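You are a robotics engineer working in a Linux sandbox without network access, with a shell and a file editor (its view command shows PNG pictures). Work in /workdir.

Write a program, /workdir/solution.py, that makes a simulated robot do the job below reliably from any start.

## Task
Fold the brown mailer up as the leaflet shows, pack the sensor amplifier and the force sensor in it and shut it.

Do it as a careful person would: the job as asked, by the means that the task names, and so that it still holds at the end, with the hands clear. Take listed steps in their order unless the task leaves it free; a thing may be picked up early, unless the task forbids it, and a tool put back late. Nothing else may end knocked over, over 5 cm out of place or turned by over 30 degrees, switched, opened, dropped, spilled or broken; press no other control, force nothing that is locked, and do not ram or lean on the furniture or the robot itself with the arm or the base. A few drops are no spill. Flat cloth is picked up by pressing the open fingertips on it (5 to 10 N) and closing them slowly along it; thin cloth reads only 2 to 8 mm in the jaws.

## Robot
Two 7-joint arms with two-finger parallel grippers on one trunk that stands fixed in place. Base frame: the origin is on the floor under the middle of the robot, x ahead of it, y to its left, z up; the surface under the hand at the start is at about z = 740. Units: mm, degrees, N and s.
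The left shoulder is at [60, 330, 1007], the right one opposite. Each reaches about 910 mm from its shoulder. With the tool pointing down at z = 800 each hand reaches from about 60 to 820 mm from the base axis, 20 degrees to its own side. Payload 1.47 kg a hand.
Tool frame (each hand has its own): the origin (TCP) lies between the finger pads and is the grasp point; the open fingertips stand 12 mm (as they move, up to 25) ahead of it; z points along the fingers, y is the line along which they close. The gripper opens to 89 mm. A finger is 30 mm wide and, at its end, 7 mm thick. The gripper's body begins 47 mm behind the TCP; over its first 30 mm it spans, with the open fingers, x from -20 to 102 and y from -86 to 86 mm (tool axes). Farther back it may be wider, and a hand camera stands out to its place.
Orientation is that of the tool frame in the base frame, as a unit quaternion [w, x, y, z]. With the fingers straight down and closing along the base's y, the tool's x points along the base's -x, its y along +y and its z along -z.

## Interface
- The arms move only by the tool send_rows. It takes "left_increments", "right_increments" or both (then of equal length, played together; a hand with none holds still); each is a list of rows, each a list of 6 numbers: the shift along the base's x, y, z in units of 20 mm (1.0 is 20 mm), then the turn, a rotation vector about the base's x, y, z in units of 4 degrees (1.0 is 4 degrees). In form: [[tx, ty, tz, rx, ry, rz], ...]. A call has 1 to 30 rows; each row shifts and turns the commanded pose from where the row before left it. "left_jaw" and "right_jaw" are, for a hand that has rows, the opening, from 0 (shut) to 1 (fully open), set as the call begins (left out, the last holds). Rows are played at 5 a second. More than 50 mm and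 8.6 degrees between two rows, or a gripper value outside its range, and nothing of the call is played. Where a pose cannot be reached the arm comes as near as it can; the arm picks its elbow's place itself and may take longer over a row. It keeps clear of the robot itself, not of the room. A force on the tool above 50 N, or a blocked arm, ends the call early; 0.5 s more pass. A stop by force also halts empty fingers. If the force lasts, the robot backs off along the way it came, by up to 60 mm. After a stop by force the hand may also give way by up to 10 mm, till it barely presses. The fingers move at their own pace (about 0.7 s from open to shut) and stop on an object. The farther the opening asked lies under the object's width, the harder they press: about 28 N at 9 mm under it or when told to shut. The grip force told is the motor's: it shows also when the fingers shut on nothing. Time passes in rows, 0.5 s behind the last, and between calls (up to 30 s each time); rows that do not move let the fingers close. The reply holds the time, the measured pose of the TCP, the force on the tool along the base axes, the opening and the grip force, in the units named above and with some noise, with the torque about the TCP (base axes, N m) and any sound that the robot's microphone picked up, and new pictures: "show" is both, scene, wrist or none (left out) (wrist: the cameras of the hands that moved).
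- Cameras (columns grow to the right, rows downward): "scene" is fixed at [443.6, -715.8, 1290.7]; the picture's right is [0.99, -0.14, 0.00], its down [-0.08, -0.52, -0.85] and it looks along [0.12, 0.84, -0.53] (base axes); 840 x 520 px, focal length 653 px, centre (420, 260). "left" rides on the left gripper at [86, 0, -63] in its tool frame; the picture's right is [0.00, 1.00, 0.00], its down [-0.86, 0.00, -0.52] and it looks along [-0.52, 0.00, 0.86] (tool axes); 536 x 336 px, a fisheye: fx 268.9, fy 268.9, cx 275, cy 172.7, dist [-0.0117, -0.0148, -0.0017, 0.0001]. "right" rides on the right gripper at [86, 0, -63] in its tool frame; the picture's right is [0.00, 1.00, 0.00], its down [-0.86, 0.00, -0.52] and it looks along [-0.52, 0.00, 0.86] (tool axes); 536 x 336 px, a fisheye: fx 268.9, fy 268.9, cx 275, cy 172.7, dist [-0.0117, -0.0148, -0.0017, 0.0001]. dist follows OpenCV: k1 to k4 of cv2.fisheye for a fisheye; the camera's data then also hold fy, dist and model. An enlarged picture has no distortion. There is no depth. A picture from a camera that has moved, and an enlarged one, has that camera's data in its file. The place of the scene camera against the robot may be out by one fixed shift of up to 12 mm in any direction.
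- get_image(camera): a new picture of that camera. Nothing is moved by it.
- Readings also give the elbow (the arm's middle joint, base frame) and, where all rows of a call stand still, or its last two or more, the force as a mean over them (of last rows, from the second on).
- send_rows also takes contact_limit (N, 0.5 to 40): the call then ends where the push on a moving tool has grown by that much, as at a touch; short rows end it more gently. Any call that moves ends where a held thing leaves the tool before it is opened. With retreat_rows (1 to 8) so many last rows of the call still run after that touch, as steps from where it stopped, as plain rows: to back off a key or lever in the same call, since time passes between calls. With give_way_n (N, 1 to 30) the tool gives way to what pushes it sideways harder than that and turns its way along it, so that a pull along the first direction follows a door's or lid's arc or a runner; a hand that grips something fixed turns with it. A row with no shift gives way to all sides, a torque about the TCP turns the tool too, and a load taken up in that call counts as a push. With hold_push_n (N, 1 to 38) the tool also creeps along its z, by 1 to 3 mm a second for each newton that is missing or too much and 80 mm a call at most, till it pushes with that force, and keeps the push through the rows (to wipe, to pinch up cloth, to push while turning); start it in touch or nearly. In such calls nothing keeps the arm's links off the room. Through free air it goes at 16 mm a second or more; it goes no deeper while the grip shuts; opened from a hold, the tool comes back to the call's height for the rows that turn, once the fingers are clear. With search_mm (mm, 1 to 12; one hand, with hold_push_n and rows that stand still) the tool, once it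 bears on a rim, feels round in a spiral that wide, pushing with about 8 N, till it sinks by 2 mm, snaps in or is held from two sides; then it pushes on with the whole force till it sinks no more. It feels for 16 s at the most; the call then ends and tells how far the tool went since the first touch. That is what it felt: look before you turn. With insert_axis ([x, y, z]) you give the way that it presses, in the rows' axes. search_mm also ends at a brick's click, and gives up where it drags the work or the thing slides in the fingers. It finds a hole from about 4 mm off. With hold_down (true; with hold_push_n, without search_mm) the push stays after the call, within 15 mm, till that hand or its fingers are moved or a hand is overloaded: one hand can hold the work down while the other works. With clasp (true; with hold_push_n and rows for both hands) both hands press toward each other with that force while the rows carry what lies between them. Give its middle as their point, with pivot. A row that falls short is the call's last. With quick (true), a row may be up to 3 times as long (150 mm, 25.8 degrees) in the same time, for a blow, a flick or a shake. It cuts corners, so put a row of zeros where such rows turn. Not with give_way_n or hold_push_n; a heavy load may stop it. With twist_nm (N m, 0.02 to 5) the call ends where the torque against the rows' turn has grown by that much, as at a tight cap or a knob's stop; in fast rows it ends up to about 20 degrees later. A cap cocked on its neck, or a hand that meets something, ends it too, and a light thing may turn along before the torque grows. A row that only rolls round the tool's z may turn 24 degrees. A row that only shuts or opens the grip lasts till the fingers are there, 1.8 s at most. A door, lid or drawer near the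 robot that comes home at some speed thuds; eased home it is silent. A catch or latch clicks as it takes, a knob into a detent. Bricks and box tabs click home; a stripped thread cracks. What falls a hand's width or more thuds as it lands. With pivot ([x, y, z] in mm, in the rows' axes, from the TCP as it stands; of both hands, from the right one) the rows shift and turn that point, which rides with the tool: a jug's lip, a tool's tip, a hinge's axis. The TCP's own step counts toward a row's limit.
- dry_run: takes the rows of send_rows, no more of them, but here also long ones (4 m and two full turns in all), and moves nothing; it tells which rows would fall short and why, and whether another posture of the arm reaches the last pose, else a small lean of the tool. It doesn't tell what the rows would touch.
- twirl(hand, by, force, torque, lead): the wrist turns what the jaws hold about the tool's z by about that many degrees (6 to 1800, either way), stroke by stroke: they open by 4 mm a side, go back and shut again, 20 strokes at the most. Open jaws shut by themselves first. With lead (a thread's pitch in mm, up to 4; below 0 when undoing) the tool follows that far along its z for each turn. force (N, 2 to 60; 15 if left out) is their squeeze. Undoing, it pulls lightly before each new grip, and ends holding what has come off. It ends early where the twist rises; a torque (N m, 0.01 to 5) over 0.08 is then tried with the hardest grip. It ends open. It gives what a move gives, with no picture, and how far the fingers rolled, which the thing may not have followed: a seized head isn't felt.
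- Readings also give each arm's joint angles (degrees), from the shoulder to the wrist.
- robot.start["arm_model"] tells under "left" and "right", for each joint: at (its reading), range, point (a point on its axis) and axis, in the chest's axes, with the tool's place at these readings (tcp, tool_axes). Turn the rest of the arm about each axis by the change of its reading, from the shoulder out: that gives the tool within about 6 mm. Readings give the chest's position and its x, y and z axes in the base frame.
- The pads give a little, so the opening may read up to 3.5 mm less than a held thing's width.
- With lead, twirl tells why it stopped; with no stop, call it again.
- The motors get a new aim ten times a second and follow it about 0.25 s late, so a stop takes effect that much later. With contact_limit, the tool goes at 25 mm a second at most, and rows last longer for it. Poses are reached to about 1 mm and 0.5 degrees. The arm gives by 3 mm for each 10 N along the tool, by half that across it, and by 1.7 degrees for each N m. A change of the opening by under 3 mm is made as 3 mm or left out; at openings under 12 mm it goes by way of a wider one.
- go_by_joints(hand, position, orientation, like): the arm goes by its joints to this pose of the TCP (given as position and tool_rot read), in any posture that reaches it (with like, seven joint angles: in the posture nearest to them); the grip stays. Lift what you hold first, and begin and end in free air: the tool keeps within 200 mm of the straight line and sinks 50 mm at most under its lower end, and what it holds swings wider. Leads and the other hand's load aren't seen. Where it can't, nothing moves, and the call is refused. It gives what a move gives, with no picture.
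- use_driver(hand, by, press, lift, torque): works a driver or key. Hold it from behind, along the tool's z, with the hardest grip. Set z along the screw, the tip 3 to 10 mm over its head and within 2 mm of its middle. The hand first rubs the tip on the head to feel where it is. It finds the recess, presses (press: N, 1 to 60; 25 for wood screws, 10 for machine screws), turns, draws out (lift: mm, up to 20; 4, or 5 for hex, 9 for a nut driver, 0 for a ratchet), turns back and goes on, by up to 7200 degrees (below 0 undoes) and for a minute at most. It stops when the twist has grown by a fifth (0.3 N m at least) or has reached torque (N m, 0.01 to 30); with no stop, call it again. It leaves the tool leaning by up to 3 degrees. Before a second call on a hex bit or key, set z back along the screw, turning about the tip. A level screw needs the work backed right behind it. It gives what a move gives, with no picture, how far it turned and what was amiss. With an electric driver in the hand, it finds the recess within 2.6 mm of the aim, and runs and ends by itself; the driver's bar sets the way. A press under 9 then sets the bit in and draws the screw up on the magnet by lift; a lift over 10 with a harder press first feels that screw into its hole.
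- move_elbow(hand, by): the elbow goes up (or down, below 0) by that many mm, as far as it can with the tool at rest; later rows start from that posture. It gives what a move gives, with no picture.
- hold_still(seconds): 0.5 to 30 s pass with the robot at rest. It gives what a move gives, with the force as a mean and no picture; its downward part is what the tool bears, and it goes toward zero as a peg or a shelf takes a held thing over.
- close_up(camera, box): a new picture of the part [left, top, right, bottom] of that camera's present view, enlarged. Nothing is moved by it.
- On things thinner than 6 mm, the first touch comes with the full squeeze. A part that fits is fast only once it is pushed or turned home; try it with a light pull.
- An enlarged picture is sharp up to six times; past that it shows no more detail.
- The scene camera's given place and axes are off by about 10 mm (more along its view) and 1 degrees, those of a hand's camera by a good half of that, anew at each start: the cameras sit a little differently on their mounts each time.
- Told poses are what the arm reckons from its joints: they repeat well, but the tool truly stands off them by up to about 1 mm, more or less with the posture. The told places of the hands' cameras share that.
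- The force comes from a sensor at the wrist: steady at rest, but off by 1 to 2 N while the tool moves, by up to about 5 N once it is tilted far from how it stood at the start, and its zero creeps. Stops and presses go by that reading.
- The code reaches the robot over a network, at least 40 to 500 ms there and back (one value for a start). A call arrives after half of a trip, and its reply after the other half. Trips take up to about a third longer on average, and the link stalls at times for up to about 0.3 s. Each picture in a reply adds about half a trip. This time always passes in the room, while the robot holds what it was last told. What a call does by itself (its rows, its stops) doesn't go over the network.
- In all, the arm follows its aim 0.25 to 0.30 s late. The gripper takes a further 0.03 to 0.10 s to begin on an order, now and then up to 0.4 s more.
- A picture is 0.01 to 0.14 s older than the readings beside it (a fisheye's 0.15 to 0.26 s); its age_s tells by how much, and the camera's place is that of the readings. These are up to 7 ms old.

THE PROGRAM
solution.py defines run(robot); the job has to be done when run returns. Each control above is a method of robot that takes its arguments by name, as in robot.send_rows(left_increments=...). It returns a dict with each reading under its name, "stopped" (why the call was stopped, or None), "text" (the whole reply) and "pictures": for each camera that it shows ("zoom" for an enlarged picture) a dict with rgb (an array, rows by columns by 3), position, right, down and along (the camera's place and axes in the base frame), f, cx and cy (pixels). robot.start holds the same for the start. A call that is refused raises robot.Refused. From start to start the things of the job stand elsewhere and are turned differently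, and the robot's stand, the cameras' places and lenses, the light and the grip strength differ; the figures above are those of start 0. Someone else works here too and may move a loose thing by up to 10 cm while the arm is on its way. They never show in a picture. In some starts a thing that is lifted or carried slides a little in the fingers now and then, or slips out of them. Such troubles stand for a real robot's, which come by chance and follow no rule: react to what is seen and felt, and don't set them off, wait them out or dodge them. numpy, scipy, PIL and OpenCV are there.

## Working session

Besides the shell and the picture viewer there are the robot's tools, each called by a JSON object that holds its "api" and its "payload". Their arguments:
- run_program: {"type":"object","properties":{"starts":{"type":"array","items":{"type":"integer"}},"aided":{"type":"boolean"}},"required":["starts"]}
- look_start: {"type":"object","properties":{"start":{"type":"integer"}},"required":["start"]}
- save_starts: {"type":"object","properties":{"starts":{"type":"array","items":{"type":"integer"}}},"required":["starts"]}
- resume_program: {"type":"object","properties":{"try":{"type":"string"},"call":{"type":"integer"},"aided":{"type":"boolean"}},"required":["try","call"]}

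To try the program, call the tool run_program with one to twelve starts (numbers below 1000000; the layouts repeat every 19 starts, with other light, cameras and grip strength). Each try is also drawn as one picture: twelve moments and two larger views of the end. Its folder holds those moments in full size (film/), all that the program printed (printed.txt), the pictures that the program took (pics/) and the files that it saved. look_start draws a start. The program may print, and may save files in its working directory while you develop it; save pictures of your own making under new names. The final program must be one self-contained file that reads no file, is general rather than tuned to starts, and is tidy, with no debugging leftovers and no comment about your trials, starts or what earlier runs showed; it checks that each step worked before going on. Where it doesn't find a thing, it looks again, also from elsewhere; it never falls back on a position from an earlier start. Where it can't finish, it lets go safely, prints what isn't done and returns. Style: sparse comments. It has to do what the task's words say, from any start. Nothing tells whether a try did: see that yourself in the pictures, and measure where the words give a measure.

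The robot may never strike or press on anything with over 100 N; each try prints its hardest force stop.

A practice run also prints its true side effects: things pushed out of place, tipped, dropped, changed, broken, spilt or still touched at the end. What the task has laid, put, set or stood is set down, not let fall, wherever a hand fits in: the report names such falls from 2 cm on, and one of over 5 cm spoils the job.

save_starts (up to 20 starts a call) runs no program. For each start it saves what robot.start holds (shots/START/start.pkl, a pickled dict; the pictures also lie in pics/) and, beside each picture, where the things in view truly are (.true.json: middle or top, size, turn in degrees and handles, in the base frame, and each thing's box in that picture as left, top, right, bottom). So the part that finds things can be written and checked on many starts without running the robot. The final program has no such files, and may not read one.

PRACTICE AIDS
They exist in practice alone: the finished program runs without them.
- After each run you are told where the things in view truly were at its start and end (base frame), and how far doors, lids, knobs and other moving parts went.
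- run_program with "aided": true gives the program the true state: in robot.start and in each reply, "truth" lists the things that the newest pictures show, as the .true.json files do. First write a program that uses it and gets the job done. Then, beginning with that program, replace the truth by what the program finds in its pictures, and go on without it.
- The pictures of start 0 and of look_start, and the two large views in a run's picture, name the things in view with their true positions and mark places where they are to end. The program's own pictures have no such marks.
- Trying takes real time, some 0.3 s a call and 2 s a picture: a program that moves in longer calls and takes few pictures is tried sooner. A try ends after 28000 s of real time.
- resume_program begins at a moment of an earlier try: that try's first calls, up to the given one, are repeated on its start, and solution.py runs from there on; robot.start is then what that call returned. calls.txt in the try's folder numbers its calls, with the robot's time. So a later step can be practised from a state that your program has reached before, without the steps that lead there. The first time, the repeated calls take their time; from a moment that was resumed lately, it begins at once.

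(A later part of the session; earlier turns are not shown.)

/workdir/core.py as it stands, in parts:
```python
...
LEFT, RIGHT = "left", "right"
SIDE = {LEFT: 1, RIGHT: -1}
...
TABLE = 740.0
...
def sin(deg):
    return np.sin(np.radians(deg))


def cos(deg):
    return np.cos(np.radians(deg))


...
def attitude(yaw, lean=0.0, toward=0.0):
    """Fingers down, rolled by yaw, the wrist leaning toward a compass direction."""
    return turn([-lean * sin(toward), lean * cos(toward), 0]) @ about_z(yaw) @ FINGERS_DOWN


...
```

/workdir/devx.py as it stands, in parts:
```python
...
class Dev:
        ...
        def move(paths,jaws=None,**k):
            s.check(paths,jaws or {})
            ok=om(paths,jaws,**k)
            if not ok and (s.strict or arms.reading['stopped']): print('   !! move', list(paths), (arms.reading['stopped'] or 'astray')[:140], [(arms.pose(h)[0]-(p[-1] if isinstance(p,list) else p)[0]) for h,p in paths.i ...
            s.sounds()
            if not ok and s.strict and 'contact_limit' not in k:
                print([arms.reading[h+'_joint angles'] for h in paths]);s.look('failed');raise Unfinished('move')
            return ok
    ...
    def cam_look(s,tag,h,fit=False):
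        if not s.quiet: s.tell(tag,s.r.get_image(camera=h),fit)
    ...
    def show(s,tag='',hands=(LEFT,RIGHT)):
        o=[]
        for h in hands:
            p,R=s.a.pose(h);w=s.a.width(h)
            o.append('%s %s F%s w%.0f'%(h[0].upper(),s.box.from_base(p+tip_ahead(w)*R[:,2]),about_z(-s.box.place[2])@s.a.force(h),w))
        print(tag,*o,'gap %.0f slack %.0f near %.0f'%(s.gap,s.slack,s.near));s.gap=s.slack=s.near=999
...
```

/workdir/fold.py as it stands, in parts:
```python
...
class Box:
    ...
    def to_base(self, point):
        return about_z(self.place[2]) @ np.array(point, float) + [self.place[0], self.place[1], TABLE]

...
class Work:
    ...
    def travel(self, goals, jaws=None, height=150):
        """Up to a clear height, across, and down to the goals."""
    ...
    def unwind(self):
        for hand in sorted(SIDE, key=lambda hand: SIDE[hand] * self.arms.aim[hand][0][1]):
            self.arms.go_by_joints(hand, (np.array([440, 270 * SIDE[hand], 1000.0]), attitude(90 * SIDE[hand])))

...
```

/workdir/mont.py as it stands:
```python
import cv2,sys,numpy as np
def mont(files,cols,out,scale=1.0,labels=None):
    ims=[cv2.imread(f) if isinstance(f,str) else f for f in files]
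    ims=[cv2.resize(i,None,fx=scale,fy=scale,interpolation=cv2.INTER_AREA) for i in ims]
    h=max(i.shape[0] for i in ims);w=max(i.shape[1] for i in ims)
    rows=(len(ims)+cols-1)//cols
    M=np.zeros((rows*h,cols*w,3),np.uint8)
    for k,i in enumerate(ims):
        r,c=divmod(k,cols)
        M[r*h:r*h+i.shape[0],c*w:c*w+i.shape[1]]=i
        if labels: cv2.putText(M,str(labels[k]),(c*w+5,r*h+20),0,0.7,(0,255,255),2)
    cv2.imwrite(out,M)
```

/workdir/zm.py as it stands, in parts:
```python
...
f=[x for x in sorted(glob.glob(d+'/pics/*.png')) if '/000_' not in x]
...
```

```bash
cd /workdir && cat fold.py && cat lid.py
```

```text
FRONT, BACK, WALL = -46.0, 46.2, 57.3
EAR, SIDE_HINGE, OUTER, TOP = 78.3, 80.6, 58.2, 4.8
FRONT_ANGLE, BACK_ANGLE = 87, 90


class Box:
    """The mailer's frame: u toward the lid, v to the left, z up from the table.

    Points and attitudes are given as for the left hand and are mirrored for the right one.
    """

    def __init__(self):
        self.place = np.zeros(3)

    def to_base(self, point):
        return about_z(self.place[2]) @ np.array(point, float) + [self.place[0], self.place[1], TABLE]

    def from_base(self, point):
        return about_z(-self.place[2]) @ (np.array(point, float) - [self.place[0], self.place[1], TABLE])

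    def direction(self, hand, vector):
        return about_z(self.place[2]) @ np.multiply(vector, [1, SIDE[hand], 1])

    def pose(self, hand, point, rot, width=0.0, finger=0):
        """Puts the middle of the fingertips at the point, or with finger=+-1 the end of that pad."""
        position = np.array(point, float) - rot @ [0, finger * width / 2, tip_ahead(width)]
        mirror = np.diag([1.0, SIDE[hand], 1.0])
        return self.to_base(mirror @ position), about_z(self.place[2]) @ mirror @ rot @ mirror

    def touch(self, hand, point, normal, rot, width=0.0):
        """Puts the fingertips against the face that has this point and normal."""
        normal = np.array(normal, float)
        return self.pose(hand, point + normal * tip_reach(rot, -normal, width), rot, width)


def raised(pose, by):
    return pose[0] + by * UP, pose[1]


def front_point(angle, radius, v, out=0.0):
    return np.array([FRONT - radius * cos(angle) - out * sin(angle), v, CARD / 2 + radius * sin(angle) - out * cos(angle)])


class Work:
    def __init__(self, arms, box):
        self.arms, self.box = arms, box

    def travel(self, goals, jaws=None, height=150):
        """Up to a clear height, across, and down to the goals."""
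        paths = {}
        for hand, (position, rot) in goals.items():
            start, start_rot = self.arms.aim[hand]
            level = max(TABLE + height, position[2])
            paths[hand] = [(np.r_[start[:2], max(level, start[2])], start_rot), (np.r_[position[:2], level], rot), (position, rot)]
        return self.arms.move(paths, jaws)

    def unwind(self):
        for hand in sorted(SIDE, key=lambda hand: SIDE[hand] * self.arms.aim[hand][0][1]):
            self.arms.go_by_joints(hand, (np.array([440, 270 * SIDE[hand], 1000.0]), attitude(90 * SIDE[hand])))

    def park_pose(self, hand):
        return self.box.pose(hand, (-10, 240, 150), attitude(90, 20, 90))

    def hold(self, hand, u, v, rot, force=20, height=150, z=CARD):
        goal = self.box.touch(hand, (u, v, z), UP, rot)
        self.travel({hand: raised(goal, 14)}, {hand: 0}, height)
        self.arms.move({hand: raised(goal, 3)}, step=10)
        self.arms.press(hand, force, rows=4)
        # The arm gives sideways as it presses; take that pull off the card.
        eased = self.arms.shifted(hand, self.arms.force(hand) * [0.3, 0.3, 0])
        self.arms.press(hand, force, [eased] * 3, hold_down=True)

    def pinch_pose(self, hand, v=40, lean=0.0, width=0.0, radius=30):
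        return self.box.pose(hand, front_point(90, radius, v), attitude(90, lean, 90), width)

    def raise_front(self, hand, v=40, width=40):
        """Catches the flat front wall by its edge, swings it upright and pinches it."""
        arms, box = self.arms, self.box

        def catch(height, first, angles, then=()):
            start = box.pose(hand, (FRONT - WALL - 4, v, height), attitude(90, 3, 180), width, 1)
            self.travel({hand: raised(start, 6)}, {hand: width}, 20)
            arms.move({hand: start}, step=3)
            arms.press(hand, 5, along=inward, rows=8)
            arc = [(WALL * (cos(first) - cos(angle)) + min(1.3, 0.07 * (angle - first)), WALL * (sin(angle) - sin(first))) for angle in angles]
            arms.move({hand: [arms.shifted(hand, along * inward + up * UP) for along, up in arc + list(then)]})
            arms.wait(1.5)
            DEV.show('up'); DEV.look('up', (-50, 0, 30))
            return arms.force(hand) @ inward < -0.9

        inward = box.direction(hand, [1, 0, 0])
        for height in (0.5, 0.2, 0.8, 0.0, 0.5, -0.4, 1.1, 0.3):
            caught = catch(height, 0, (11, 23))
            arms.move({hand: arms.shifted(hand, -12 * inward)})
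            if caught and catch(height + 0.3, 5, (16, 28, 40, 52, 64, 76), [(50, 42)]):
                break
        else:
            raise Unfinished("the front wall would not come up")
        arms.move({hand: box.pose(hand, front_point(85, 32, v, 1), attitude(90), 26, 1)}, {hand: 26})
        arms.move({hand: self.pinch_pose(hand, v)}, {hand: 14})
        arms.grip(hand, 0)
        arms.let_up(OTHER[hand])
        arms.move({OTHER[hand]: [box.pose(OTHER[hand], (40, 90, 50), attitude(180, 30, 60)), self.park_pose(OTHER[hand])]})
        DEV.show('pinch'); DEV.look('pinch', (-50, 0, 30))

    def carry(self, hand, place, v=40):
        self.arms.move({hand: raised(self.pinch_pose(hand, v), 2)})
        self.box.place = np.array(place, float)
        self.arms.move({hand: [raised(self.pinch_pose(hand, v), 2), self.pinch_pose(hand, v)]}, step=20)

    def swing(self, hand, angle, v=40, dwell=12):
        """Creases the back wall by swinging the base up over it while the lid is held down."""
        arms, other = self.arms, OTHER[hand]

        def pose(a):
            lean = np.interp(a, [0, 90, 145], [0, 10, 20])
            span = BACK - FRONT - np.interp(a, [30, 70], [0, 0.7])
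            hinge = np.array([BACK - span * cos(a), v, CARD / 2 + span * sin(a)])
            return self.box.pose(hand, hinge + 30 * np.array([sin(lean), 0, cos(lean)]), attitude(90, lean, 0))

        self.hold(other, 172, 100, attitude(90, 42, 85), height=60)
        DEV.show('hold')
        arms.move({hand: [pose(a) for a in np.linspace(8, angle, 16)]})
        arms.wait(dwell)
        DEV.show('swing'); DEV.look('swing', (90, 0, 40), fit=False)
        arms.move({hand: [pose(a) for a in np.linspace(angle, 90, 7)[1:]]})
        arms.let_up(other)
        arms.back_off(other, 90)
        arms.move({hand: [pose(a) for a in np.linspace(80, 0, 9)]})
        DEV.show('down'); DEV.look('down', (0, 0, 50))

    def crease_front(self, hand, angle, dwells=(12,)):
        arms, box, other = self.arms, self.box, OTHER[hand]

        def pose(a, v, radius=47):
            return box.pose(hand, front_point(a, radius, v, 1), attitude(90, np.interp(a, [90, 130], [0, 14]), 180), 20, 1)

        self.hold(other, 15, 125, attitude(90, 45, 90), 25, height=60)
        arms.move({hand: pose(90, 40, 30)}, {hand: 20})
        arms.move({hand: [pose(88, 40, 45), pose(88, -20, 45)]}, step=15)
        for dwell in dwells:
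            arms.move({hand: [pose(a, -20) for a in np.linspace(100, angle, 6)]}, step=15)
            arms.wait(dwell)
            DEV.show('front'); DEV.look('front', (0, 0, 30))
            arms.move({hand: [pose(a, -20) for a in np.linspace(angle, 75, 8)[1:]]}, step=15)
            DEV.look('front rest', (0, 0, 30))
        arms.move({hand: self.side_pinch(hand)}, step=15)
        arms.grip(hand, 0)
        arms.let_up(other)

    def side_pinch(self, hand):
        return self.box.pose(hand, front_point(FRONT_ANGLE, 36, 38), turn([0, FRONT_ANGLE - 90, 0]) @ attitude(90, 34, 90))

    def unpinch(self, hand):
        self.arms.grip(hand, 22)
        self.arms.move({hand: [raised(self.arms.aim[hand], 45), self.box.pose(hand, (-46, 160, 110), attitude(90, 30, 90))]})

    def swap_pinch(self, hand):
        """Hands the front wall over to this hand."""
        self.unpinch(OTHER[hand])
        self.pinch_front(hand)

    def pinch_front(self, hand):
        self.travel({hand: raised(self.side_pinch(hand), 45)}, {hand: 30}, 100)
        self.arms.move({hand: self.side_pinch(hand)}, step=20)
        self.arms.grip(hand, 0)

    def fold_ear(self, hand, end, angle):
        """Over-folds the front (end=-1) or the back (end=1) ear so that it stays along the side."""

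        def pose(a, gap=0.0):
            along, normal = np.array([-end * sin(a), cos(a), 0]), np.array([end * cos(a), sin(a), 0])
            radius = np.interp(a, [0, 30, 60, 90, 145], [33, 31, 27, 30, 34])
            rot = about_z(end * np.interp(a, [0, 45, 145], [-15, 0, 6])) @ attitude(0, 56, 90)
            hinge = np.array([FRONT if end < 0 else BACK + np.interp(a, [90, 145], [1.5, 4]), EAR, np.interp(a, [60, 100], [14, 18])])
            return self.box.touch(hand, hinge + radius * along + (CARD / 2 + gap) * normal, normal, rot)

        self.travel({hand: self.box.pose(hand, (end * 78, 140, 24), about_z(-15 * end) @ attitude(0, 56, 90))}, {hand: 0}, 24)
        self.arms.move({hand: [pose(0, 12)] + [pose(a) for a in np.linspace(0, angle, 11)]})
        self.arms.wait(3)
        DEV.show('ear'); DEV.look('ear', (0, 60 * SIDE[hand], 30), 120, fit=False)
        self.arms.move({hand: [pose(a) for a in np.linspace(angle, 70, 5)[1:]] + [self.box.pose(hand, (end * 10, 140, 24), attitude(0, 56, 90))]})

    def right_back_wall(self, hand):
        """The back wall sags under the lid, and the first tab would fix it as it stands."""
        path = [self.box.pose(hand, (u, v, 80), attitude(0, 56, 90)) for u, v in ((10, 175), (110, 175), (110, 85), (57, 85))]
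        self.arms.move({hand: path[:3]}, {hand: 0})
        self.arms.move({hand: [path[3], path[2]]}, step=10)
        self.arms.move({hand: path[1::-1]})
        DEV.look('nudged', (0, 0, 50), fit=False)

    def roll_side(self, hand):
        """Raises the side wall, rolls its inner half over the ears and presses the tab into its slot."""
        arms, box, other = self.arms, self.box, OTHER[hand]
        steep = attitude(0, 48, 90)

        def chain(outer, inner, radius=36):
            top = np.array([0, SIDE_HINGE + OUTER * cos(outer) + TOP * cos((outer + inner) / 2), OUTER * sin(outer) + TOP * sin((outer + inner) / 2)])
            return top + radius * np.array([0, cos(inner), sin(inner)]), np.array([0, sin(inner), -cos(inner)])

        def fork(point, lean, width, finger=-1):
            return box.pose(hand, point, turn([0, -10, 0]) @ attitude(0, lean, 90), width, finger)

        upright = self.side_pinch(other)
        pivot, tilt = box.to_base([0, -SIDE[hand] * SIDE_HINGE, 0]), turn(box.direction(hand, [12 * SIDE[hand], 0, 0]))
        self.travel({hand: box.pose(hand, (0, 225, 12), steep)}, {hand: 0}, 60)
        arms.move({other: (pivot + tilt @ (upright[0] - pivot), tilt @ upright[1])}, step=15)
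        arms.move({hand: box.pose(hand, (0, 180, 12), steep)}, step=20)
        arms.move({other: upright}, step=15)
        arms.move({hand: [box.touch(hand, *chain(outer, 1.8 * outer), steep) for outer in (20, 30, 40, 50)]})
        DEV.show('half'); DEV.look('half', (0, 100 * SIDE[hand], 50), fit=False)

        def lead(outer, inner, lean, width):
            point, normal = chain(outer, inner)
            return fork(point + normal + [0, PLATE * abs(normal[1]), 0], lean, width)

        arms.move({hand: lead(50, 90, 45, 28)}, {hand: 28})
        arms.move({hand: lead(50, 90, 45, 56)}, {hand: 56})
        arms.move({hand: [lead(62, 112, 42, 56), lead(74, 135, 38, 56), lead(84, 158, 32, 56), fork((0, 38, 61), 25, 56)]}, step=20)
        DEV.show('over'); DEV.look('over', (0, 70 * SIDE[hand], 50), 120, fit=False)
        for v, z, lean, width in ((37, 46, 16, 51), (42, 30, 8, 43), (50, 18, 2, 33), (58, 13, 0, 24)):
            arms.move({hand: fork((0, v, z), lean, width)}, {hand: width}, step=10)
        arms.move({hand: fork((0, 77.5, 14), 0, 6, 0)}, {hand: 0})
        arms.wait(0.5)
        arms.press(hand, 36, rows=12)
        DEV.show('shut')
        arms.press(hand, 3)
        arms.grip(hand, 20)
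        arms.move({hand: fork((-3, 78.2, 68), 0, 20, 0)})
        arms.move({hand: fork((-3, 79.5, 66), 0, 0, 0)}, {hand: 0})
        arms.press(hand, 25, rows=6)
        DEV.show('strip')
        arms.let_up(hand)
        arms.move({hand: box.pose(hand, (-30, 130, 100), attitude(30, 15, 135))})
        DEV.look('open', (0, 70 * SIDE[hand], 40), 120, fit=False)

    def transfer(self, hand, spot, goal, size, floor):
        """Picks up the thing at spot (x, y, direction of its long axis) and sets it down at goal."""
        arms = self.arms

        def pose(place, height, width):
            rot = about_z(place[2]) @ attitude(0, 12, 180)
            return np.array([place[0], place[1], TABLE + height]) - (tip_ahead(width) - 4) * rot[:, 2], rot

        self.travel({hand: pose(spot, 45, size)}, {hand: size + 24}, 130)
        arms.move({hand: pose(spot, 12, size)}, step=15)
        arms.grip(hand, 0)
        DEV.show('grasp')
        arms.move({hand: [pose(spot, 90, size), pose((*self.box.to_base([0, 200 * SIDE[hand], 0])[:2], goal[2]), 90, size), pose(goal, 90, size)]})
        DEV.show('above')
        arms.move({hand: pose(goal, floor + 17, size)}, step=15)
        arms.move({hand: pose(goal, floor + 9, size)}, step=4, contact_limit=4)
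        DEV.show('set')
        arms.grip(hand, size + 5)
        arms.move({hand: raised(arms.aim[hand], 80)}, step=20)
        DEV.look('packed')


LID, WING, TUCK = 89.8, 72.4, 52.0


def lid_frame(lid):
    """The lid's hinge point, and its axes: the outer normal, v, and along the lid."""
    return np.array([BACK + 58 * cos(BACK_ANGLE), 0, CARD / 2 + 58 * sin(BACK_ANGLE)]), turn([0, 90 - BACK_ANGLE - lid, 0])


class Lid:
    def __init__(self, work):
        self.work, self.arms, self.box = work, work.arms, work.box

    def pose(self, hand, along, v, inside, rot, width=0.0, finger=0, lid=0):
        origin, axes = lid_frame(lid)
        return self.box.pose(hand, origin + axes @ [-inside, v, along], axes @ rot, width, finger)

    def pinch_wing(self, hand):
        rot = attitude(90, 70, 90)
        self.work.travel({hand: self.pose(hand, 75, 140, 0, rot, 70)}, {hand: 70})
        self.arms.move({hand: self.pose(hand, 50, 62, 0, rot, 70)})
        self.arms.move({hand: self.pose(hand, 50, 62, 0, rot)}, {hand: 0})
        self.arms.wait(0.5)

    def fold_wing(self, hand, angle, along=54, approach=True):
        arms, rot = self.arms, attitude(90, 65, 90)
        reach = tip_reach(rot, [0, -1, 0], 0)

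        def pose(out, inside, width=50):
            return self.pose(hand, along, WING + out + reach, inside, rot, width, 1)

        if approach:
            self.work.travel({hand: pose(70, -40)}, {hand: 50}, 120)
        arms.move({hand: [pose(70, -40)] + [pose(*p) for p in ((25, -35), (25, -14), (27, 7), (19, 24))]}, {hand: 50}, step=20)
        DEV.show('w0'); DEV.look('w0', (50, 0, 100), fit=False)
        arms.move({hand: [pose(*p) for p in ((1, 34), (-16, 34), (-26, 30))]}, step=20)
        DEV.show('w'); DEV.look('w', (50, 0, 100), fit=False)
        inside = 26 * np.tan(np.radians(180 - angle)) + 1.1
        arms.move({hand: pose(-26, inside, inside + 1)}, {hand: inside + 1})
        arms.wait(5)
        DEV.show('wing'); DEV.look('wing', (50, 0, 100), fit=False)
        arms.move({hand: pose(-24, 32)}, {hand: 50})
        arms.move({hand: [pose(-5, 32), pose(70, 32)]}, step=20)
        DEV.look('wing rest', (50, 0, 100), fit=False)

    def fold_tuck(self, hand, angle, v=30):
        arms, rot = self.arms, attitude(90, 15, 90)

        def pose(out, inside, width=50):
            return self.pose(hand, LID + out + 3, v, inside, rot, width, 1)

        arms.move({hand: [self.pose(hand, LID + 10, 140, 0, rot, 50, 1), self.pose(hand, LID + 28, 120, -35, rot, 50, 1)]}, {hand: 50})
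        arms.move({hand: [pose(*p) for p in ((28, -35), (28, -14), (29, 7), (20, 25), (1, 33), (-16, 34), (-28, 32))]}, step=20)
        inside = 28 * np.tan(np.radians(180 - angle)) + 1.1
        arms.move({hand: pose(-28, inside, inside + 1)}, {hand: inside + 1})
        arms.wait(3)
        DEV.show('tuck'); DEV.look('tuck', (50, 0, 100), fit=False)
        arms.move({hand: pose(-26, 34)}, {hand: 50})
        arms.move({hand: [pose(-5, 34), pose(40, 34), self.pose(hand, LID + 40, 140, 70, rot)]}, step=20)
        DEV.look('tuck rest', (50, 0, 100), fit=False)

    def hold_side(self, hand):
        goal = self.box.pose(hand, (-12, 78.2, 42), attitude(0, 35, 180))
        self.work.travel({hand: self.box.pose(hand, (-42, 78.2, 85), attitude(0, 35, 180))}, {hand: 26}, 120)
        self.arms.move({hand: goal}, step=20)
        self.arms.grip(hand, 0)

    def close(self, hand, v=10):
        """Swings the lid down in the fork of the fingers, the front one bending the tuck in behind the front wall."""
        arms = self.arms

        def fork(lid, pitch, width=38, out=0):
            rot = turn([0, lid - pitch, 0]) @ attitude(90, 0, 90)
            return self.pose(hand, LID - 24.6 + out, v, -CARD / 2 - (width - 38) / 2, rot, width, -1, lid)

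        self.work.travel({hand: fork(0, -25, 60, 60)}, {hand: 60}, 200)
        arms.move({hand: fork(0, -25, 60)}, step=15)
        arms.move({hand: fork(0, -25)}, {hand: 38})
        DEV.show('fork'); DEV.look('fork', (20, 0, 80), fit=False)
        for part in (((8, -17), (16, -9), (24, -1), (32, 7), (40, 15), (50, 25)), ((56, 30), (62, 33)), ((67, 28),), ((71, 18),), ((75, 8), (79, 0)), ((85, 0), (90, 0))):
            arms.move({hand: [fork(*step) for step in part]}, step=10)
            DEV.show('arc'); DEV.look('arc', (20, 0, 80), fit=False)
        arms.press(hand, 6)
        arms.wait(8)
        DEV.show('press'); DEV.look('press', (20, 0, 80), fit=False)
        arms.let_up(hand)
        arms.move({hand: raised(arms.aim[hand], 60)})
        DEV.look('shut', (20, 0, 80))
        arms.wait(20)
        DEV.look('shut', (20, 0, 80))
```

```bash
cd /workdir && cat devx.py e6.py e8.py e9.py e10.py rp.sh; cat mock.py; cat model.py
```

```text
np.set_printoptions(precision=1, suppress=True, linewidth=200)
from scipy.spatial import cKDTree
def short(n):
    return n[13:].replace('left ', 'L').replace('right ', 'R').replace(' wall', '').replace('wall ', '').replace('front ear', 'fe').replace('back ear', 'be').replace('lid wing', 'wing').replace(' flap', '')
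FIX={'front wall':(-46,0),'back wall':(46.2,0),'left outer wall':(0,80.7),'right outer wall':(0,-80.7)}
def hand_points(w):
    t=tip_ahead(w);B=[((-20,20),(-50,50),(-80,-47)),((-37,37),(-50,50),(-165,-80)),((-57,-30),(-16,16),(-122,-77)),((79,105),(-13,13),(-93,-67)),((-42,42),(-42,42),(-290,-165))]
    for s in (1,-1):
        for x,a,b,d0,d1 in ((14,0,6.5,0,39),(9,0,12.5,7,42),(14,0,18,42,55),(14,10,50,60,72)):
            B.append(((-x,x),sorted((s*(w/2+a),s*(w/2+b))),(t-d1,t-d0)))
    return np.vstack([np.stack(np.meshgrid(*[np.linspace(a,b,2+int((b-a)/14)) for a,b in box]),-1).reshape(-1,3) for box in B])
class Dev:
    def __init__(s, robot, arms, box):
        s.r=robot; s.a=arms; s.box=box; s.cam=None; s.T={}; s.gap=999; s.slack=999; s.near=999; s.quiet=False; s.strict=True; s.hide=()
        for t in robot.start.get('truth') or []: s.T[t['name']]=t
        if 'brown mailer' in s.T: s.fit(list(s.T.values()))
        om=arms.move
        def move(paths,jaws=None,**k):
            s.check(paths,jaws or {})
            ok=om(paths,jaws,**k)
            if not ok and (s.strict or arms.reading['stopped']): print('   !! move', list(paths), (arms.reading['stopped'] or 'astray')[:140], [(arms.pose(h)[0]-(p[-1] if isinstance(p,list) else p)[0]) for h,p in paths.items()], arms.reading['text'].split('chest axes')[-1].split('\n')[1:3] if not arms.reading['stopped'] else '')
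            s.sounds()
            if not ok and s.strict and 'contact_limit' not in k:
                print([arms.reading[h+'_joint angles'] for h in paths]);s.look('failed');raise Unfinished('move')
            return ok
        arms.move=move
        ol=arms.let_up
        def let_up(h):
            st=s.strict;s.strict=False;ol(h);s.strict=st
        arms.let_up=let_up
    def sounds(s):
        extra=[l[:140] for l in s.a.reading['text'].split('\n') if l and not l.startswith(('left_','right_','clock','chest','left joints','right joints'))]
        if extra: print('   ',extra)
    def check(s,paths,jaws):
        if not paths: return
        P=s.a.subdivide({h:p if isinstance(p,list) else [p] for h,p in paths.items()},40)
        H={h:hand_points(jaws.get(h,s.a.width(h))) for h in SIDE}
        for i in range(len(list(P.values())[0])):
            q={h:P[h][i] if h in P else s.a.aim[h] for h in SIDE}
            if np.linalg.norm(q[LEFT][0]-q[RIGHT][0])<330:
                W={h:H[h]@q[h][1].T+q[h][0] for h in SIDE}
                s.gap=min(s.gap,cKDTree(W[LEFT]).query(W[RIGHT],distance_upper_bound=100)[0].min())
            for h in P:
                z=q[h][1][:,2];d=q[h][0]-247*z-[60,330*SIDE[h],1007];al=d@z
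                s.slack=min(s.slack,640-np.hypot(al,np.sqrt(d@d-al*al)-76));s.near=min(s.near,d[0]+60)
    def fit(s,T):
        A=[];B=[];m=None
        for t in T:
            if t['name']=='brown mailer': m=t;A.append((0,0));B.append(t['centre'][:2])
            n=t['name'][13:]
            if n in FIX: A.append(FIX[n]);B.append(t['pivot'][:2])
        if m is None: return
        A=np.array(A,float);B=np.array(B,float);a=(m['yaw']+180)%180-90
        if len(A)>2:
            x=A-A.mean(0);y=B-B.mean(0)
            a2=np.degrees(np.arctan2((x[:,0]*y[:,1]-x[:,1]*y[:,0]).sum(),(x*y).sum()))
            a=np.clip((a+a2)/2,a-.5,a+.5)
        o=(B-A@about_z(a)[:2,:2].T).mean(0)
        s.box.place=np.array([o[0],o[1],a])
    def look(s,tag='',p=(0,0,30),r=170,fit=True):
        if s.quiet: return
        if s.cam is None: s.cam=(s.r.start.get('pictures') or {}).get('scene') or s.r.get_image(camera='scene')['pictures']['scene']
        c=s.cam
        d=s.box.to_base(p)-c['position'];z=d@c['along']
        x=c['cx']+c['f']*(d@c['right'])/z;y=c['cy']+c['f']*(d@c['down'])/z;k=c['f']*r/z
        rep=s.r.close_up(camera='scene',box=[int(b) for b in (max(0,x-k),max(0,y-k*.62),min(840,x+k),min(520,y+k*.62))])
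        s.tell(tag,rep,fit)
    def cam_look(s,tag,h,fit=False):
        if not s.quiet: s.tell(tag,s.r.get_image(camera=h),fit)
    def tell(s,tag,rep,fit):
        T=rep.get('truth') or []
        for t in T: s.T[t['name']]=t
        old=s.box.place.copy();s.fit(T);new=s.box.place.copy()
        if not fit: s.box.place=old
        tilt=[t['tilt'] for t in T if t['name']=='brown mailer']
        print(tag,'|',' '.join('%s %.0f'%(short(t['name']),t['now']) for t in sorted(T,key=lambda t:short(t['name'])) if 'now' in t and abs(t['now'])>1.5 and short(t['name'])[1:] not in s.hide),'| d',new-old,'tilt %s'%tilt[0] if tilt and tilt[0] else '')
    def ang(s,n):
        return s.T['brown mailer '+n]['now']
    def show(s,tag='',hands=(LEFT,RIGHT)):
        o=[]
        for h in hands:
            p,R=s.a.pose(h);w=s.a.width(h)
            o.append('%s %s F%s w%.0f'%(h[0].upper(),s.box.from_base(p+tip_ahead(w)*R[:,2]),about_z(-s.box.place[2])@s.a.force(h),w))
        print(tag,*o,'gap %.0f slack %.0f near %.0f'%(s.gap,s.slack,s.near));s.gap=s.slack=s.near=999
def run(robot):
    global DEV
    a=Arms(robot);box=Box();w=Work(a,box);DEV=d=Dev(robot,a,box)
    try: main(robot,a,box,w,d)
    except Unfinished as e: print('UNFINISHED',e)
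def main(robot,a,box,w,d):
    w.unwind()
    w.travel({RIGHT:w.park_pose(RIGHT),LEFT:w.park_pose(LEFT)})
    w.hold(LEFT,25,-25,attitude(180,35,30),28,height=60)
    d.show('hold');d.look('hold')
    w.raise_front(RIGHT)
    w.carry(RIGHT,(470,-50,0))
    d.look('carried')
    w.swing(RIGHT,144)
    w.crease_front(RIGHT,145)
    d.show('re');d.look('repinched')
    w.fold_ear(LEFT,1,146)
    w.fold_ear(LEFT,-1,146)
    w.swap_pinch(LEFT)
    d.show('swap');d.look('swap')
    w.fold_ear(RIGHT,1,146)
    w.fold_ear(RIGHT,-1,146)
    w.roll_side(RIGHT)

    w.swap_pinch(RIGHT)
    w.roll_side(LEFT)
    w.unpinch(RIGHT);w.travel({RIGHT:w.park_pose(RIGHT)});d.look('walls')
    t=d.T['sensor amplifier']
    w.transfer(LEFT,(*t['centre'][:2],(t['yaw']+30)%180-30),(*box.to_base((5,31,0))[:2],0),42,CARD)
    w.travel({LEFT:w.park_pose(LEFT)})
    t=d.T['force sensor']
    w.transfer(RIGHT,(*t['centre'][:2],0),(*box.to_base((2,-28,0))[:2],0),50,CARD)
    w.travel({RIGHT:w.park_pose(RIGHT)});d.look('end')
LENS, SIGHT = np.array([86.0, 0, -63]), np.array([-sin(21), 0, cos(21)])
def view_pose(target, rot, distance):
    return np.array(target, float) - rot @ (LENS + distance * SIGHT), rot
def main(robot,a,box,w,d):
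    import json
    w.unwind()
    def shot(poses):
        a.move(poses);d.show('view')
        for h in poses: d.cam_look('',h,True)
    shot({h:view_pose((520,165*SIDE[h]-35,TABLE),attitude(0,12,0),400) for h in SIDE})
    m=box.to_base((50,0,0))
    for yaw,lean,toward,off,dist in ((0,0,0,130,270),(90,45,90,0,280),(180,0,0,130,270)):
        shot({h:view_pose(m+[0,off*SIDE[h],0],attitude(yaw*SIDE[h],lean,toward*SIDE[h]),dist) for h in SIDE})
    w.travel({h:view_pose(m+[-80,300*SIDE[h],0],attitude(0,0,0),270) for h in SIDE})
    for h,n in ((LEFT,'sensor amplifier'),(RIGHT,'force sensor')):
        shot({h:view_pose(d.T[n]['centre'],attitude(0,0,0),190)})
    json.dump(d.T,open('truth.json','w'))
def main(robot,a,box,w,d):
    box.place=np.array([470,-50,0.]);d.look('go')
    a.move({LEFT:w.side_pinch(LEFT)})
    w.right_back_wall(RIGHT)
    w.roll_side(RIGHT)
    w.swap_pinch(RIGHT)
    w.roll_side(LEFT)
    w.unpinch(RIGHT);w.travel({RIGHT:w.park_pose(RIGHT)});d.look('walls')
    t=d.T['sensor amplifier']
    w.transfer(LEFT,(*t['centre'][:2],(t['yaw']+30)%180-30),(*box.to_base((5,28,0))[:2],0),42,CARD)
    w.travel({LEFT:w.park_pose(LEFT)})
    t=d.T['force sensor']
    w.transfer(RIGHT,(*t['centre'][:2],0),(*box.to_base((5,-28,0))[:2],0),50,CARD)
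    w.travel({RIGHT:w.park_pose(RIGHT)});d.look('end')
def main(robot,a,box,w,d):
    box.place=np.array([470,-50,0.]);d.look('go')
    L=Lid(w)
    L.pinch_wing(RIGHT);d.show('pinch');d.look('pinch',(50,0,100),fit=False)
    L.fold_wing(LEFT,150)
    L.fold_tuck(LEFT,140)
    L.hold_side(LEFT);d.show('hold')
    a.grip(RIGHT,50);a.back_off(RIGHT,85);d.look('released',(50,0,100),fit=False)
    L.fold_wing(RIGHT,150,34,False)
    a.grip(LEFT,26);a.back_off(LEFT,60);w.travel({LEFT:w.park_pose(LEFT)});d.look('free')
    L.close(RIGHT)
cat core.py fold.py lid.py devx.py $1 > solution.py
import sys,pickle,json,numpy as np,importlib.util
from scipy.spatial.transform import Rotation as Ro
class Mock:
    class Refused(Exception): pass
    def __init__(s,i):
        s.start=pickle.load(open(f'shots/{i}/start.pkl','rb'))
        s.start['truth']=[t for c in ['left','right','scene'] for t in json.load(open(f'shots/{i}/pics/000_{c}.true.json'))['things']]
        s.s={k:v for k,v in s.start.items() if k not in('truth','pictures')};s.s['text']='';s.s['right_ft_force']=s.s['left_ft_force']=[-1,0,0];s.n=0;s.rows=0
    def send_rows(s,**k):
        s.n+=1
        for h in('left','right'):
            if h+'_increments' not in k: continue
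            R=np.array(k[h+'_increments']);assert 1<=len(R)<=30
            assert np.linalg.norm(R[:,:3],axis=1).max()<=2.5 and np.linalg.norm(R[:,3:],axis=1).max()<=2.15
            w,x,y,z=s.s[h+'_tool_rot'];r=Ro.from_quat([x,y,z,w])
            for q in R: r=Ro.from_rotvec(q[3:]*4,degrees=True)*r
            x,y,z,w=r.as_quat();s.s[h+'_tool_rot']=[w,x,y,z];s.s[h+'_position']=list(np.array(s.s[h+'_position'])+R[:,:3].sum(0)*20)
            if h+'_jaw' in k: s.s[h+'_gripper_width']=89*k[h+'_jaw']
        s.rows+=len(R)
        return dict(s.s)
    def go_by_joints(s,hand,position,orientation,like=None):
        s.s[hand+'_position']=position;s.s[hand+'_tool_rot']=orientation;return dict(s.s)
    def hold_still(s,seconds): return dict(s.s)
    def close_up(s,**k): return dict(s.s)
    def get_image(s,**k): return dict(s.s,pictures=s.start['pictures'])
if __name__=='__main__':
    sp=importlib.util.spec_from_file_location('sol','solution.py');m=importlib.util.module_from_spec(sp);sp.loader.exec_module(m)
    m.Dev.tell=lambda *a:None;m.Dev.ang=lambda *a:0.
    r=Mock(int(sys.argv[1]));m.run(r);print(r.n,'calls',r.rows,'rows')
import numpy as np,cv2
from scipy.spatial import cKDTree
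from scipy.spatial.transform import Rotation as Ro
src=open('core.py').read()+open('fold.py').read()+open('lid.py').read()+open('devx.py').read()
exec(src)
EARP=[(48.2,78.3),(48.2,116.2),(51.4,120),(85.8,120),(100.8,95),(101.8,78.3)]
WINGP=[(106.3,72.4),(107,80),(109.5,89),(114.5,97.3),(120.7,105),(130.6,113),(143,121),(170.7,121),(188,72.4)]
def rect(a,b,c,d): return [(a,c),(b,c),(b,d),(a,d)]
P={'base':(None,None,None,rect(-46,46.2,-80.6,80.6)),
 'front':('base',(-46,0),(0,1),rect(-103.3,-46,-78.3,78.3)),
 'back':('base',(46.2,0),(0,-1),rect(46.2,104.2,-78.3,78.3)),
 'lid':('back',(104.2,0),(0,-1),rect(104.2,194,-72.4,72.4)),
 'tuck':('lid',(194,0),(0,-1),[(194,-68.3),(224,-68.3),(239,-61),(246,-45),(246,45),(239,61),(224,68.3),(194,68.3)])}
for n,s in(('L',1),('R',-1)):
    m=lambda p:[(u,s*v) for u,v in p]
    P[n+'fe']=('front',(0,s*78.3),(s,0),m([(-u,v) for u,v in EARP]))
    P[n+'be']=('back',(0,s*78.3),(s,0),m(EARP))
    P[n+'wing']=('lid',(0,s*72.4),(s,0),m(WINGP))
    P[n+'outer']=('base',(0,s*80.6),(s,0),m(rect(-46.5,46.5,80.6,138.8)))
    P[n+'top']=(n+'outer',(0,s*138.8),(s,0),m(rect(-43.5,43.5,138.8,143.6)))
    P[n+'inner']=(n+'top',(0,s*143.6),(s,0),m([(-43.3,143.6),(43.3,143.6),(40.5,200.4),(-40.5,200.4)]))
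def frame(n,A):
    par,p,ax,_=P[n]
    if par is None: T=np.eye(4);T[2,3]=.95;return T
    R=turn(np.array([*ax,0.])*A.get(n,0));p=np.array([*p,0.]);T=np.eye(4);T[:3,:3]=R;T[:3,3]=p-R@p
    return frame(par,A)@T
def sample(poly,st=2.):
    poly=np.array(poly,float);lo,hi=poly.min(0),poly.max(0)
    g=np.stack(np.meshgrid(np.arange(lo[0],hi[0],st),np.arange(lo[1],hi[1],st)),-1).reshape(-1,2)
    g=g[[cv2.pointPolygonTest(poly.astype('f4'),tuple(map(float,q)),False)>=0 for q in g]]
    e=np.vstack([np.linspace(a,b,2+int(np.linalg.norm(a-b)/1)) for a,b in zip(poly,np.roll(poly,1,0))])
    g=np.vstack([g,e]);return np.c_[g,0*g[:,0]]
S={n:sample(P[n][3]) for n in P}
def cloud(n,A):
    T=frame(n,A);return S[n]@T[:3,:3].T+T[:3,3]
def pt(n,A,u,v,z=0):
    T=frame(n,A);return T[:3,:3]@[u,v,z]+T[:3,3]
def hand_boxes(w):
    t=tip_ahead(w);B={'body0':((-20,20),(-50,50),(-80,-47)),'body':((-37,37),(-50,50),(-165,-80)),'backbox':((-57,-30),(-16,16),(-122,-77)),'cam':((79,105),(-13,13),(-93,-67)),'stalk':((37,85),(-5,5),(-125,-75)),'wrist':((-42,42),(-42,42),(-290,-165))}
    for s in (1,-1):
        for nm,(x,a,b,d0,d1) in zip(('plate','ridge','link','knuckle'),((15,0,6.5,0,39),(9,0,12.5,7,42),(14,0,18,42,55),(14,10,50,60,72))):
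            B[nm+'+-'[s<0]]=((-x,x),sorted((s*(w/2+a),s*(w/2+b))),(t-d1,t-d0))
    return B
BOX=Box()
def dist(pose,w,A,names,skip=()):
    """signed distance of panels' surfaces to the hand's boxes"""
    o={}
    for n in names:
        q=(cloud(n,A)+[0,0,TABLE]-pose[0])@pose[1];best=(999,'')
        for k,b in hand_boxes(w).items():
            if k in skip: continue
            b=np.array(b,float);d=np.abs(q-b.mean(1))-np.ptp(b,axis=1)/2
            s=(np.linalg.norm(np.maximum(d,0),axis=1)+np.minimum(d.max(1),0)).min()-.95
            best=min(best,(round(s,1),k))
        o[n]=best
    return o
def low(pose,w):
    return round((hand_points(w)@pose[1].T+pose[0])[:,2].min()-TABLE,1)
def rep(tag,pose,w,A,names,skip=()):
    print(tag,' '.join('%s %.0f(%s)'%(n,*v) for n,v in dist(pose,w,A,names,skip).items()),'low',low(pose,w))
```

View /workdir/start0/pics/000_scene.png

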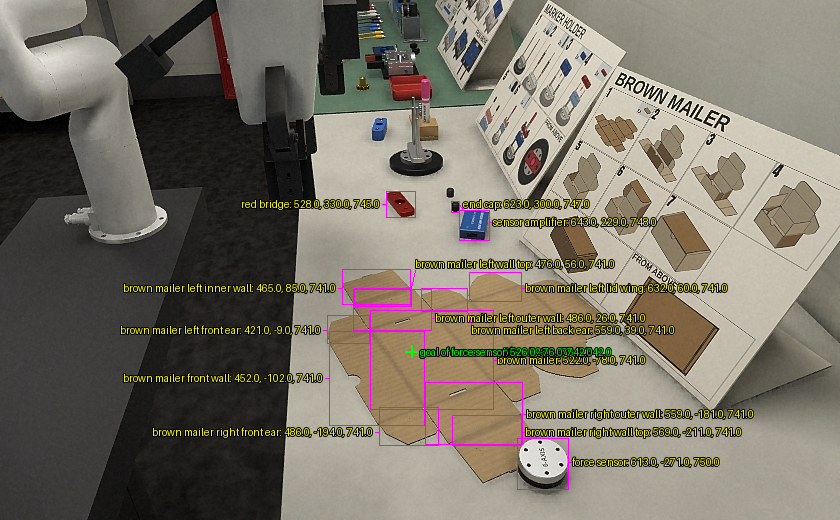

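```bash
cd /workdir && cat lay.py; cat zm.py; ls runs | tail -5; ls runs/040*/ ; ls runs/040*/pics | head; cat shots/2/pics/000_left.json; python3 - <<'E'
import json
for i in range(19):
    T={t['name']:t for c in ['left','right','scene'] for t in json.load(open(f'shots/{i}/pics/000_{c}.true.json'))['things']}
    m=T['brown mailer'];a=T.get('sensor amplifier');f=T.get('force sensor')
    print(i,[round(x) for x in m['centre']],round((m['yaw']+180)%180-90), 'amp',[round(x) for x in a['centre']] if a else None, a and round(a['yaw']),'fs',[round(x) for x in f['centre']] if f else None,[n for n in T if not n.startswith('brown') and n not in('sensor amplifier','force sensor')])
E
```

```text
import json,pickle,numpy as np,cv2
from model import P
ims=[]
for i in range(19):
    T={t['name']:t for c in ['left','right','scene'] for t in json.load(open(f'shots/{i}/pics/000_{c}.true.json'))['things']}
    s=pickle.load(open(f'shots/{i}/start.pkl','rb'))
    im=np.full((310,330,3),255,np.uint8);px=lambda p:(int((480-p[1])/3),int((1000-p[0])/3))
    m=T['brown mailer'];a=np.radians((m['yaw']+180)%180-90);R=np.array([[np.cos(a),-np.sin(a)],[np.sin(a),np.cos(a)]])
    for n in P:
        cv2.polylines(im,[np.array([px(R@q+m['centre'][:2]) for q in P[n][3]])],True,(0,100,200))
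        cv2.polylines(im,[np.array([px(np.array(q)+[470,-40]) for q in P[n][3]])],True,(200,200,200))
    for n,t in T.items():
        if n.startswith('brown'):continue
        c=t.get('centre') or t.get('top')
        col=(255,0,0) if n=='sensor amplifier' else (0,160,0) if n=='force sensor' else (0,0,0)
        cv2.circle(im,px(c),int(max(t['size'][:2])/6) if 'size' in t else 3,col,2 if any(col) else 1)
    b=T.get('red bridge')
    if b: cv2.line(im,px((b['centre'][0]-178,480)),px((b['centre'][0]-178,b['centre'][1]-690)),(0,0,255));cv2.line(im,px((1000,b['centre'][1]-690)),px((b['centre'][0]-178,b['centre'][1]-690)),(0,0,255))
    for h in('left','right'): cv2.drawMarker(im,px(s[h+'_position']),(255,0,255),0,8)
    cv2.putText(im,str(i),(5,20),0,.6,(0,0,0));im[:,-1]=0;im[-1]=0;ims.append(im[:250])
    print(i,np.round(m['centre']),round(np.degrees(a)),m.get('size'),T.get('sensor amplifier',{}).get('size'),T.get('force sensor',{}).get('size'),np.round(s['left_position']),np.round(s['right_position']))
ims.append(ims[0]*0+255)
cv2.imwrite('v/a.png',np.vstack([np.hstack(ims[k:k+5]) for k in range(0,20,5)]))
import sys,glob
from mont import *
d=sorted(glob.glob('runs/*'))[-1] if len(sys.argv)<2 or sys.argv[1]=='-' else glob.glob('runs/%03d*'%int(sys.argv[1]))[0]
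f=[x for x in sorted(glob.glob(d+'/pics/*.png')) if '/000_' not in x]
if len(sys.argv)>4: f=eval('f[%s]'%sys.argv[4]) if ':' in sys.argv[4] else [f[int(i)] for i in sys.argv[4].split(',')]
cols=int(sys.argv[2]) if len(sys.argv)>2 else 3
sc=float(sys.argv[3]) if len(sys.argv)>3 else 0.6
mont(f,cols,'v/a.png',sc,[x.split('/')[-1][:-4] for x in f]);print(d,len(f))
036_start11
037_start11
038_start11
039_start11
040_start11
calls.txt
film
film.png
pics
printed.txt
solution.py
294_zoom.json
294_zoom.png
295_scene.json
295_scene.png
296_zoom.json
296_zoom.png
300_zoom.json
300_zoom.png
302_zoom.json
302_zoom.png
{"position": [487.9, 264.5, 1041.5], "right": [-0.0023, 1.0, -0.0007], "down": [0.8537, 0.0023, 0.521], "along": [0.521, 0.0005, -0.8537], "f": 268.9, "cx": 275.0, "cy": 172.7, "fy": 268.9, "dist": [-0.0117, -0.0148, -0.0017, 0.0001], "model": "fisheye", "age_s": 0.178}0 [522, -78, 741] 19 amp [643, 229, 748] -108 fs [613, -271, 750] ['red bridge', 'end cap']
1 [486, -100, 741] 2 amp [630, 66, 748] -7 fs [676, -336, 749] ['red bridge', 'end cap']
2 [588, -48, 741] -38 amp [712, 263, 748] 139 fs [705, -188, 751] ['red bridge', 'end cap']
3 [510, 39, 741] -39 amp [723, 140, 748] -111 fs [726, -203, 749] ['red bridge', 'lobed disc', 'brass cam', 'end cap', 'output flange', 'drive cover']
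4 [490, -86, 741] -40 amp [556, 241, 748] 156 fs [544, -281, 751] ['red bridge']
5 [491, 18, 741] 23 amp [680, 228, 748] 6 fs [592, -187, 749] []
6 [475, -67, 741] -20 amp [566, 207, 748] 20 fs [739, -210, 749] ['lobed disc', 'brass cam', 'drive cover', 'red bridge', 'output flange', 'cam bearing']
7 [449, -135, 741] -32 amp [647, 141, 748] -178 fs [663, -288, 750] ['holder base', 'holder leaflet', 'end cap', 'red bridge']
8 [438, -110, 741] 21 amp [503, 167, 748] -162 fs [617, -254, 749] []
9 [535, -211, 741] -15 amp [718, 46, 748] 23 fs [734, -313, 751] ['holder base', 'end cap', 'holder leaflet', 'red bridge']
10 [543, -39, 741] -27 amp [687, 157, 748] 40 fs [677, -195, 751] ['red bridge']
11 [491, -58, 741] -1 amp [613, 186, 748] 150 fs [622, -273, 749] ['holder base', 'red bridge']
12 [432, -19, 741] 13 amp [646, 254, 748] 34 fs [668, -140, 749] []
13 [543, -50, 741] 35 amp [538, 203, 748] -30 fs [700, -214, 750] []
14 [519, 22, 741] -25 amp [659, 177, 750] -135 fs [761, -186, 749] ['lobed disc', 'brass cam', 'drive cover', 'output flange', 'cam bearing', 'red bridge', 'drive housing']
15 [475, 71, 741] -22 amp [699, 256, 748] -108 fs [594, -208, 749] []
16 [488, -111, 741] -21 amp [635, 189, 748] -123 fs [664, -219, 751] ['red bridge']
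17 [517, 63, 741] -6 amp [739, 337, 748] -39 fs [666, -116, 749] []
18 [481, -159, 741] 35 amp [522, 115, 748] 167 fs [650, -327, 749] ['red bridge', 'end cap']
```

```bash
cd /workdir && cat > e8.py <<'E'
LENS, SIGHT = np.array([86.0, 0, -63]), np.array([-sin(21), 0, cos(21)])
def view_pose(target, rot, distance):
    return np.array(target, float) - rot @ (LENS + distance * SIGHT), rot
def main(robot,a,box,w,d):
    import json
    w.unwind()
    def shot(poses):
        a.move(poses);d.show('view')
        for h in poses: d.cam_look('',h,True)
    shot({h:view_pose((520,165*SIDE[h]-35,TABLE),attitude(0,12,0),400) for h in SIDE})
    m=box.to_base((50,0,0));m[0]=min(m[0],570);m[1]=np.clip(m[1],-130,80)
    for yaw,lean,toward,off,dist in ((0,0,0,130,270),(90,45,90,0,280),(180,0,0,130,270)):
        shot({h:view_pose(m+[0,off*SIDE[h],0],attitude(yaw*SIDE[h],lean,toward*SIDE[h]),dist) for h in SIDE})
    w.travel({h:view_pose((480,300*SIDE[h],TABLE),attitude(0,0,0),270) for h in SIDE})
    for h,n in ((LEFT,'sensor amplifier'),(RIGHT,'force sensor')):
        shot({h:view_pose(d.T[n]['centre'],attitude(0,15,180),190)})
    json.dump(d.T,open('truth.json','w'))
E
sh rp.sh e8.py; for i in 2 8 9 14 17; do echo == $i; python3 mock.py $i | sed 's/L .*gap/gap/' ; done
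```

```text
== 2
view gap 999 slack 69 near 453
view gap 71 slack 84 near 559
view gap 76 slack 124 near 560
view gap 71 slack 98 near 571
view gap 71 slack 98 near 469
view gap 999 slack 121 near 492
7 calls 77 rows
== 8
view gap 999 slack 69 near 453
view gap 71 slack 94 near 474
view gap 76 slack 187 near 475
view gap 71 slack 161 near 485
view gap 71 slack 161 near 427
view gap 999 slack 220 near 487
7 calls 72 rows
== 9
view gap 999 slack 69 near 453
view gap 71 slack 78 near 559
view gap 76 slack 100 near 560
view gap 71 slack 74 near 571
view gap 71 slack 61 near 469
view gap 999 slack 110 near 496
7 calls 80 rows
== 14
view gap 999 slack 69 near 453
view gap 71 slack 92 near 553
view gap 76 slack 160 near 554
view gap 71 slack 134 near 565
view gap 71 slack 134 near 469
view gap 999 slack 67 near 496
7 calls 77 rows
== 17
view gap 999 slack 69 near 453
view gap 71 slack 91 near 556
view gap 76 slack 136 near 557
view gap 71 slack 110 near 568
view gap 71 slack 105 near 469
view gap 999 slack 136 near 486
7 calls 78 rows
```

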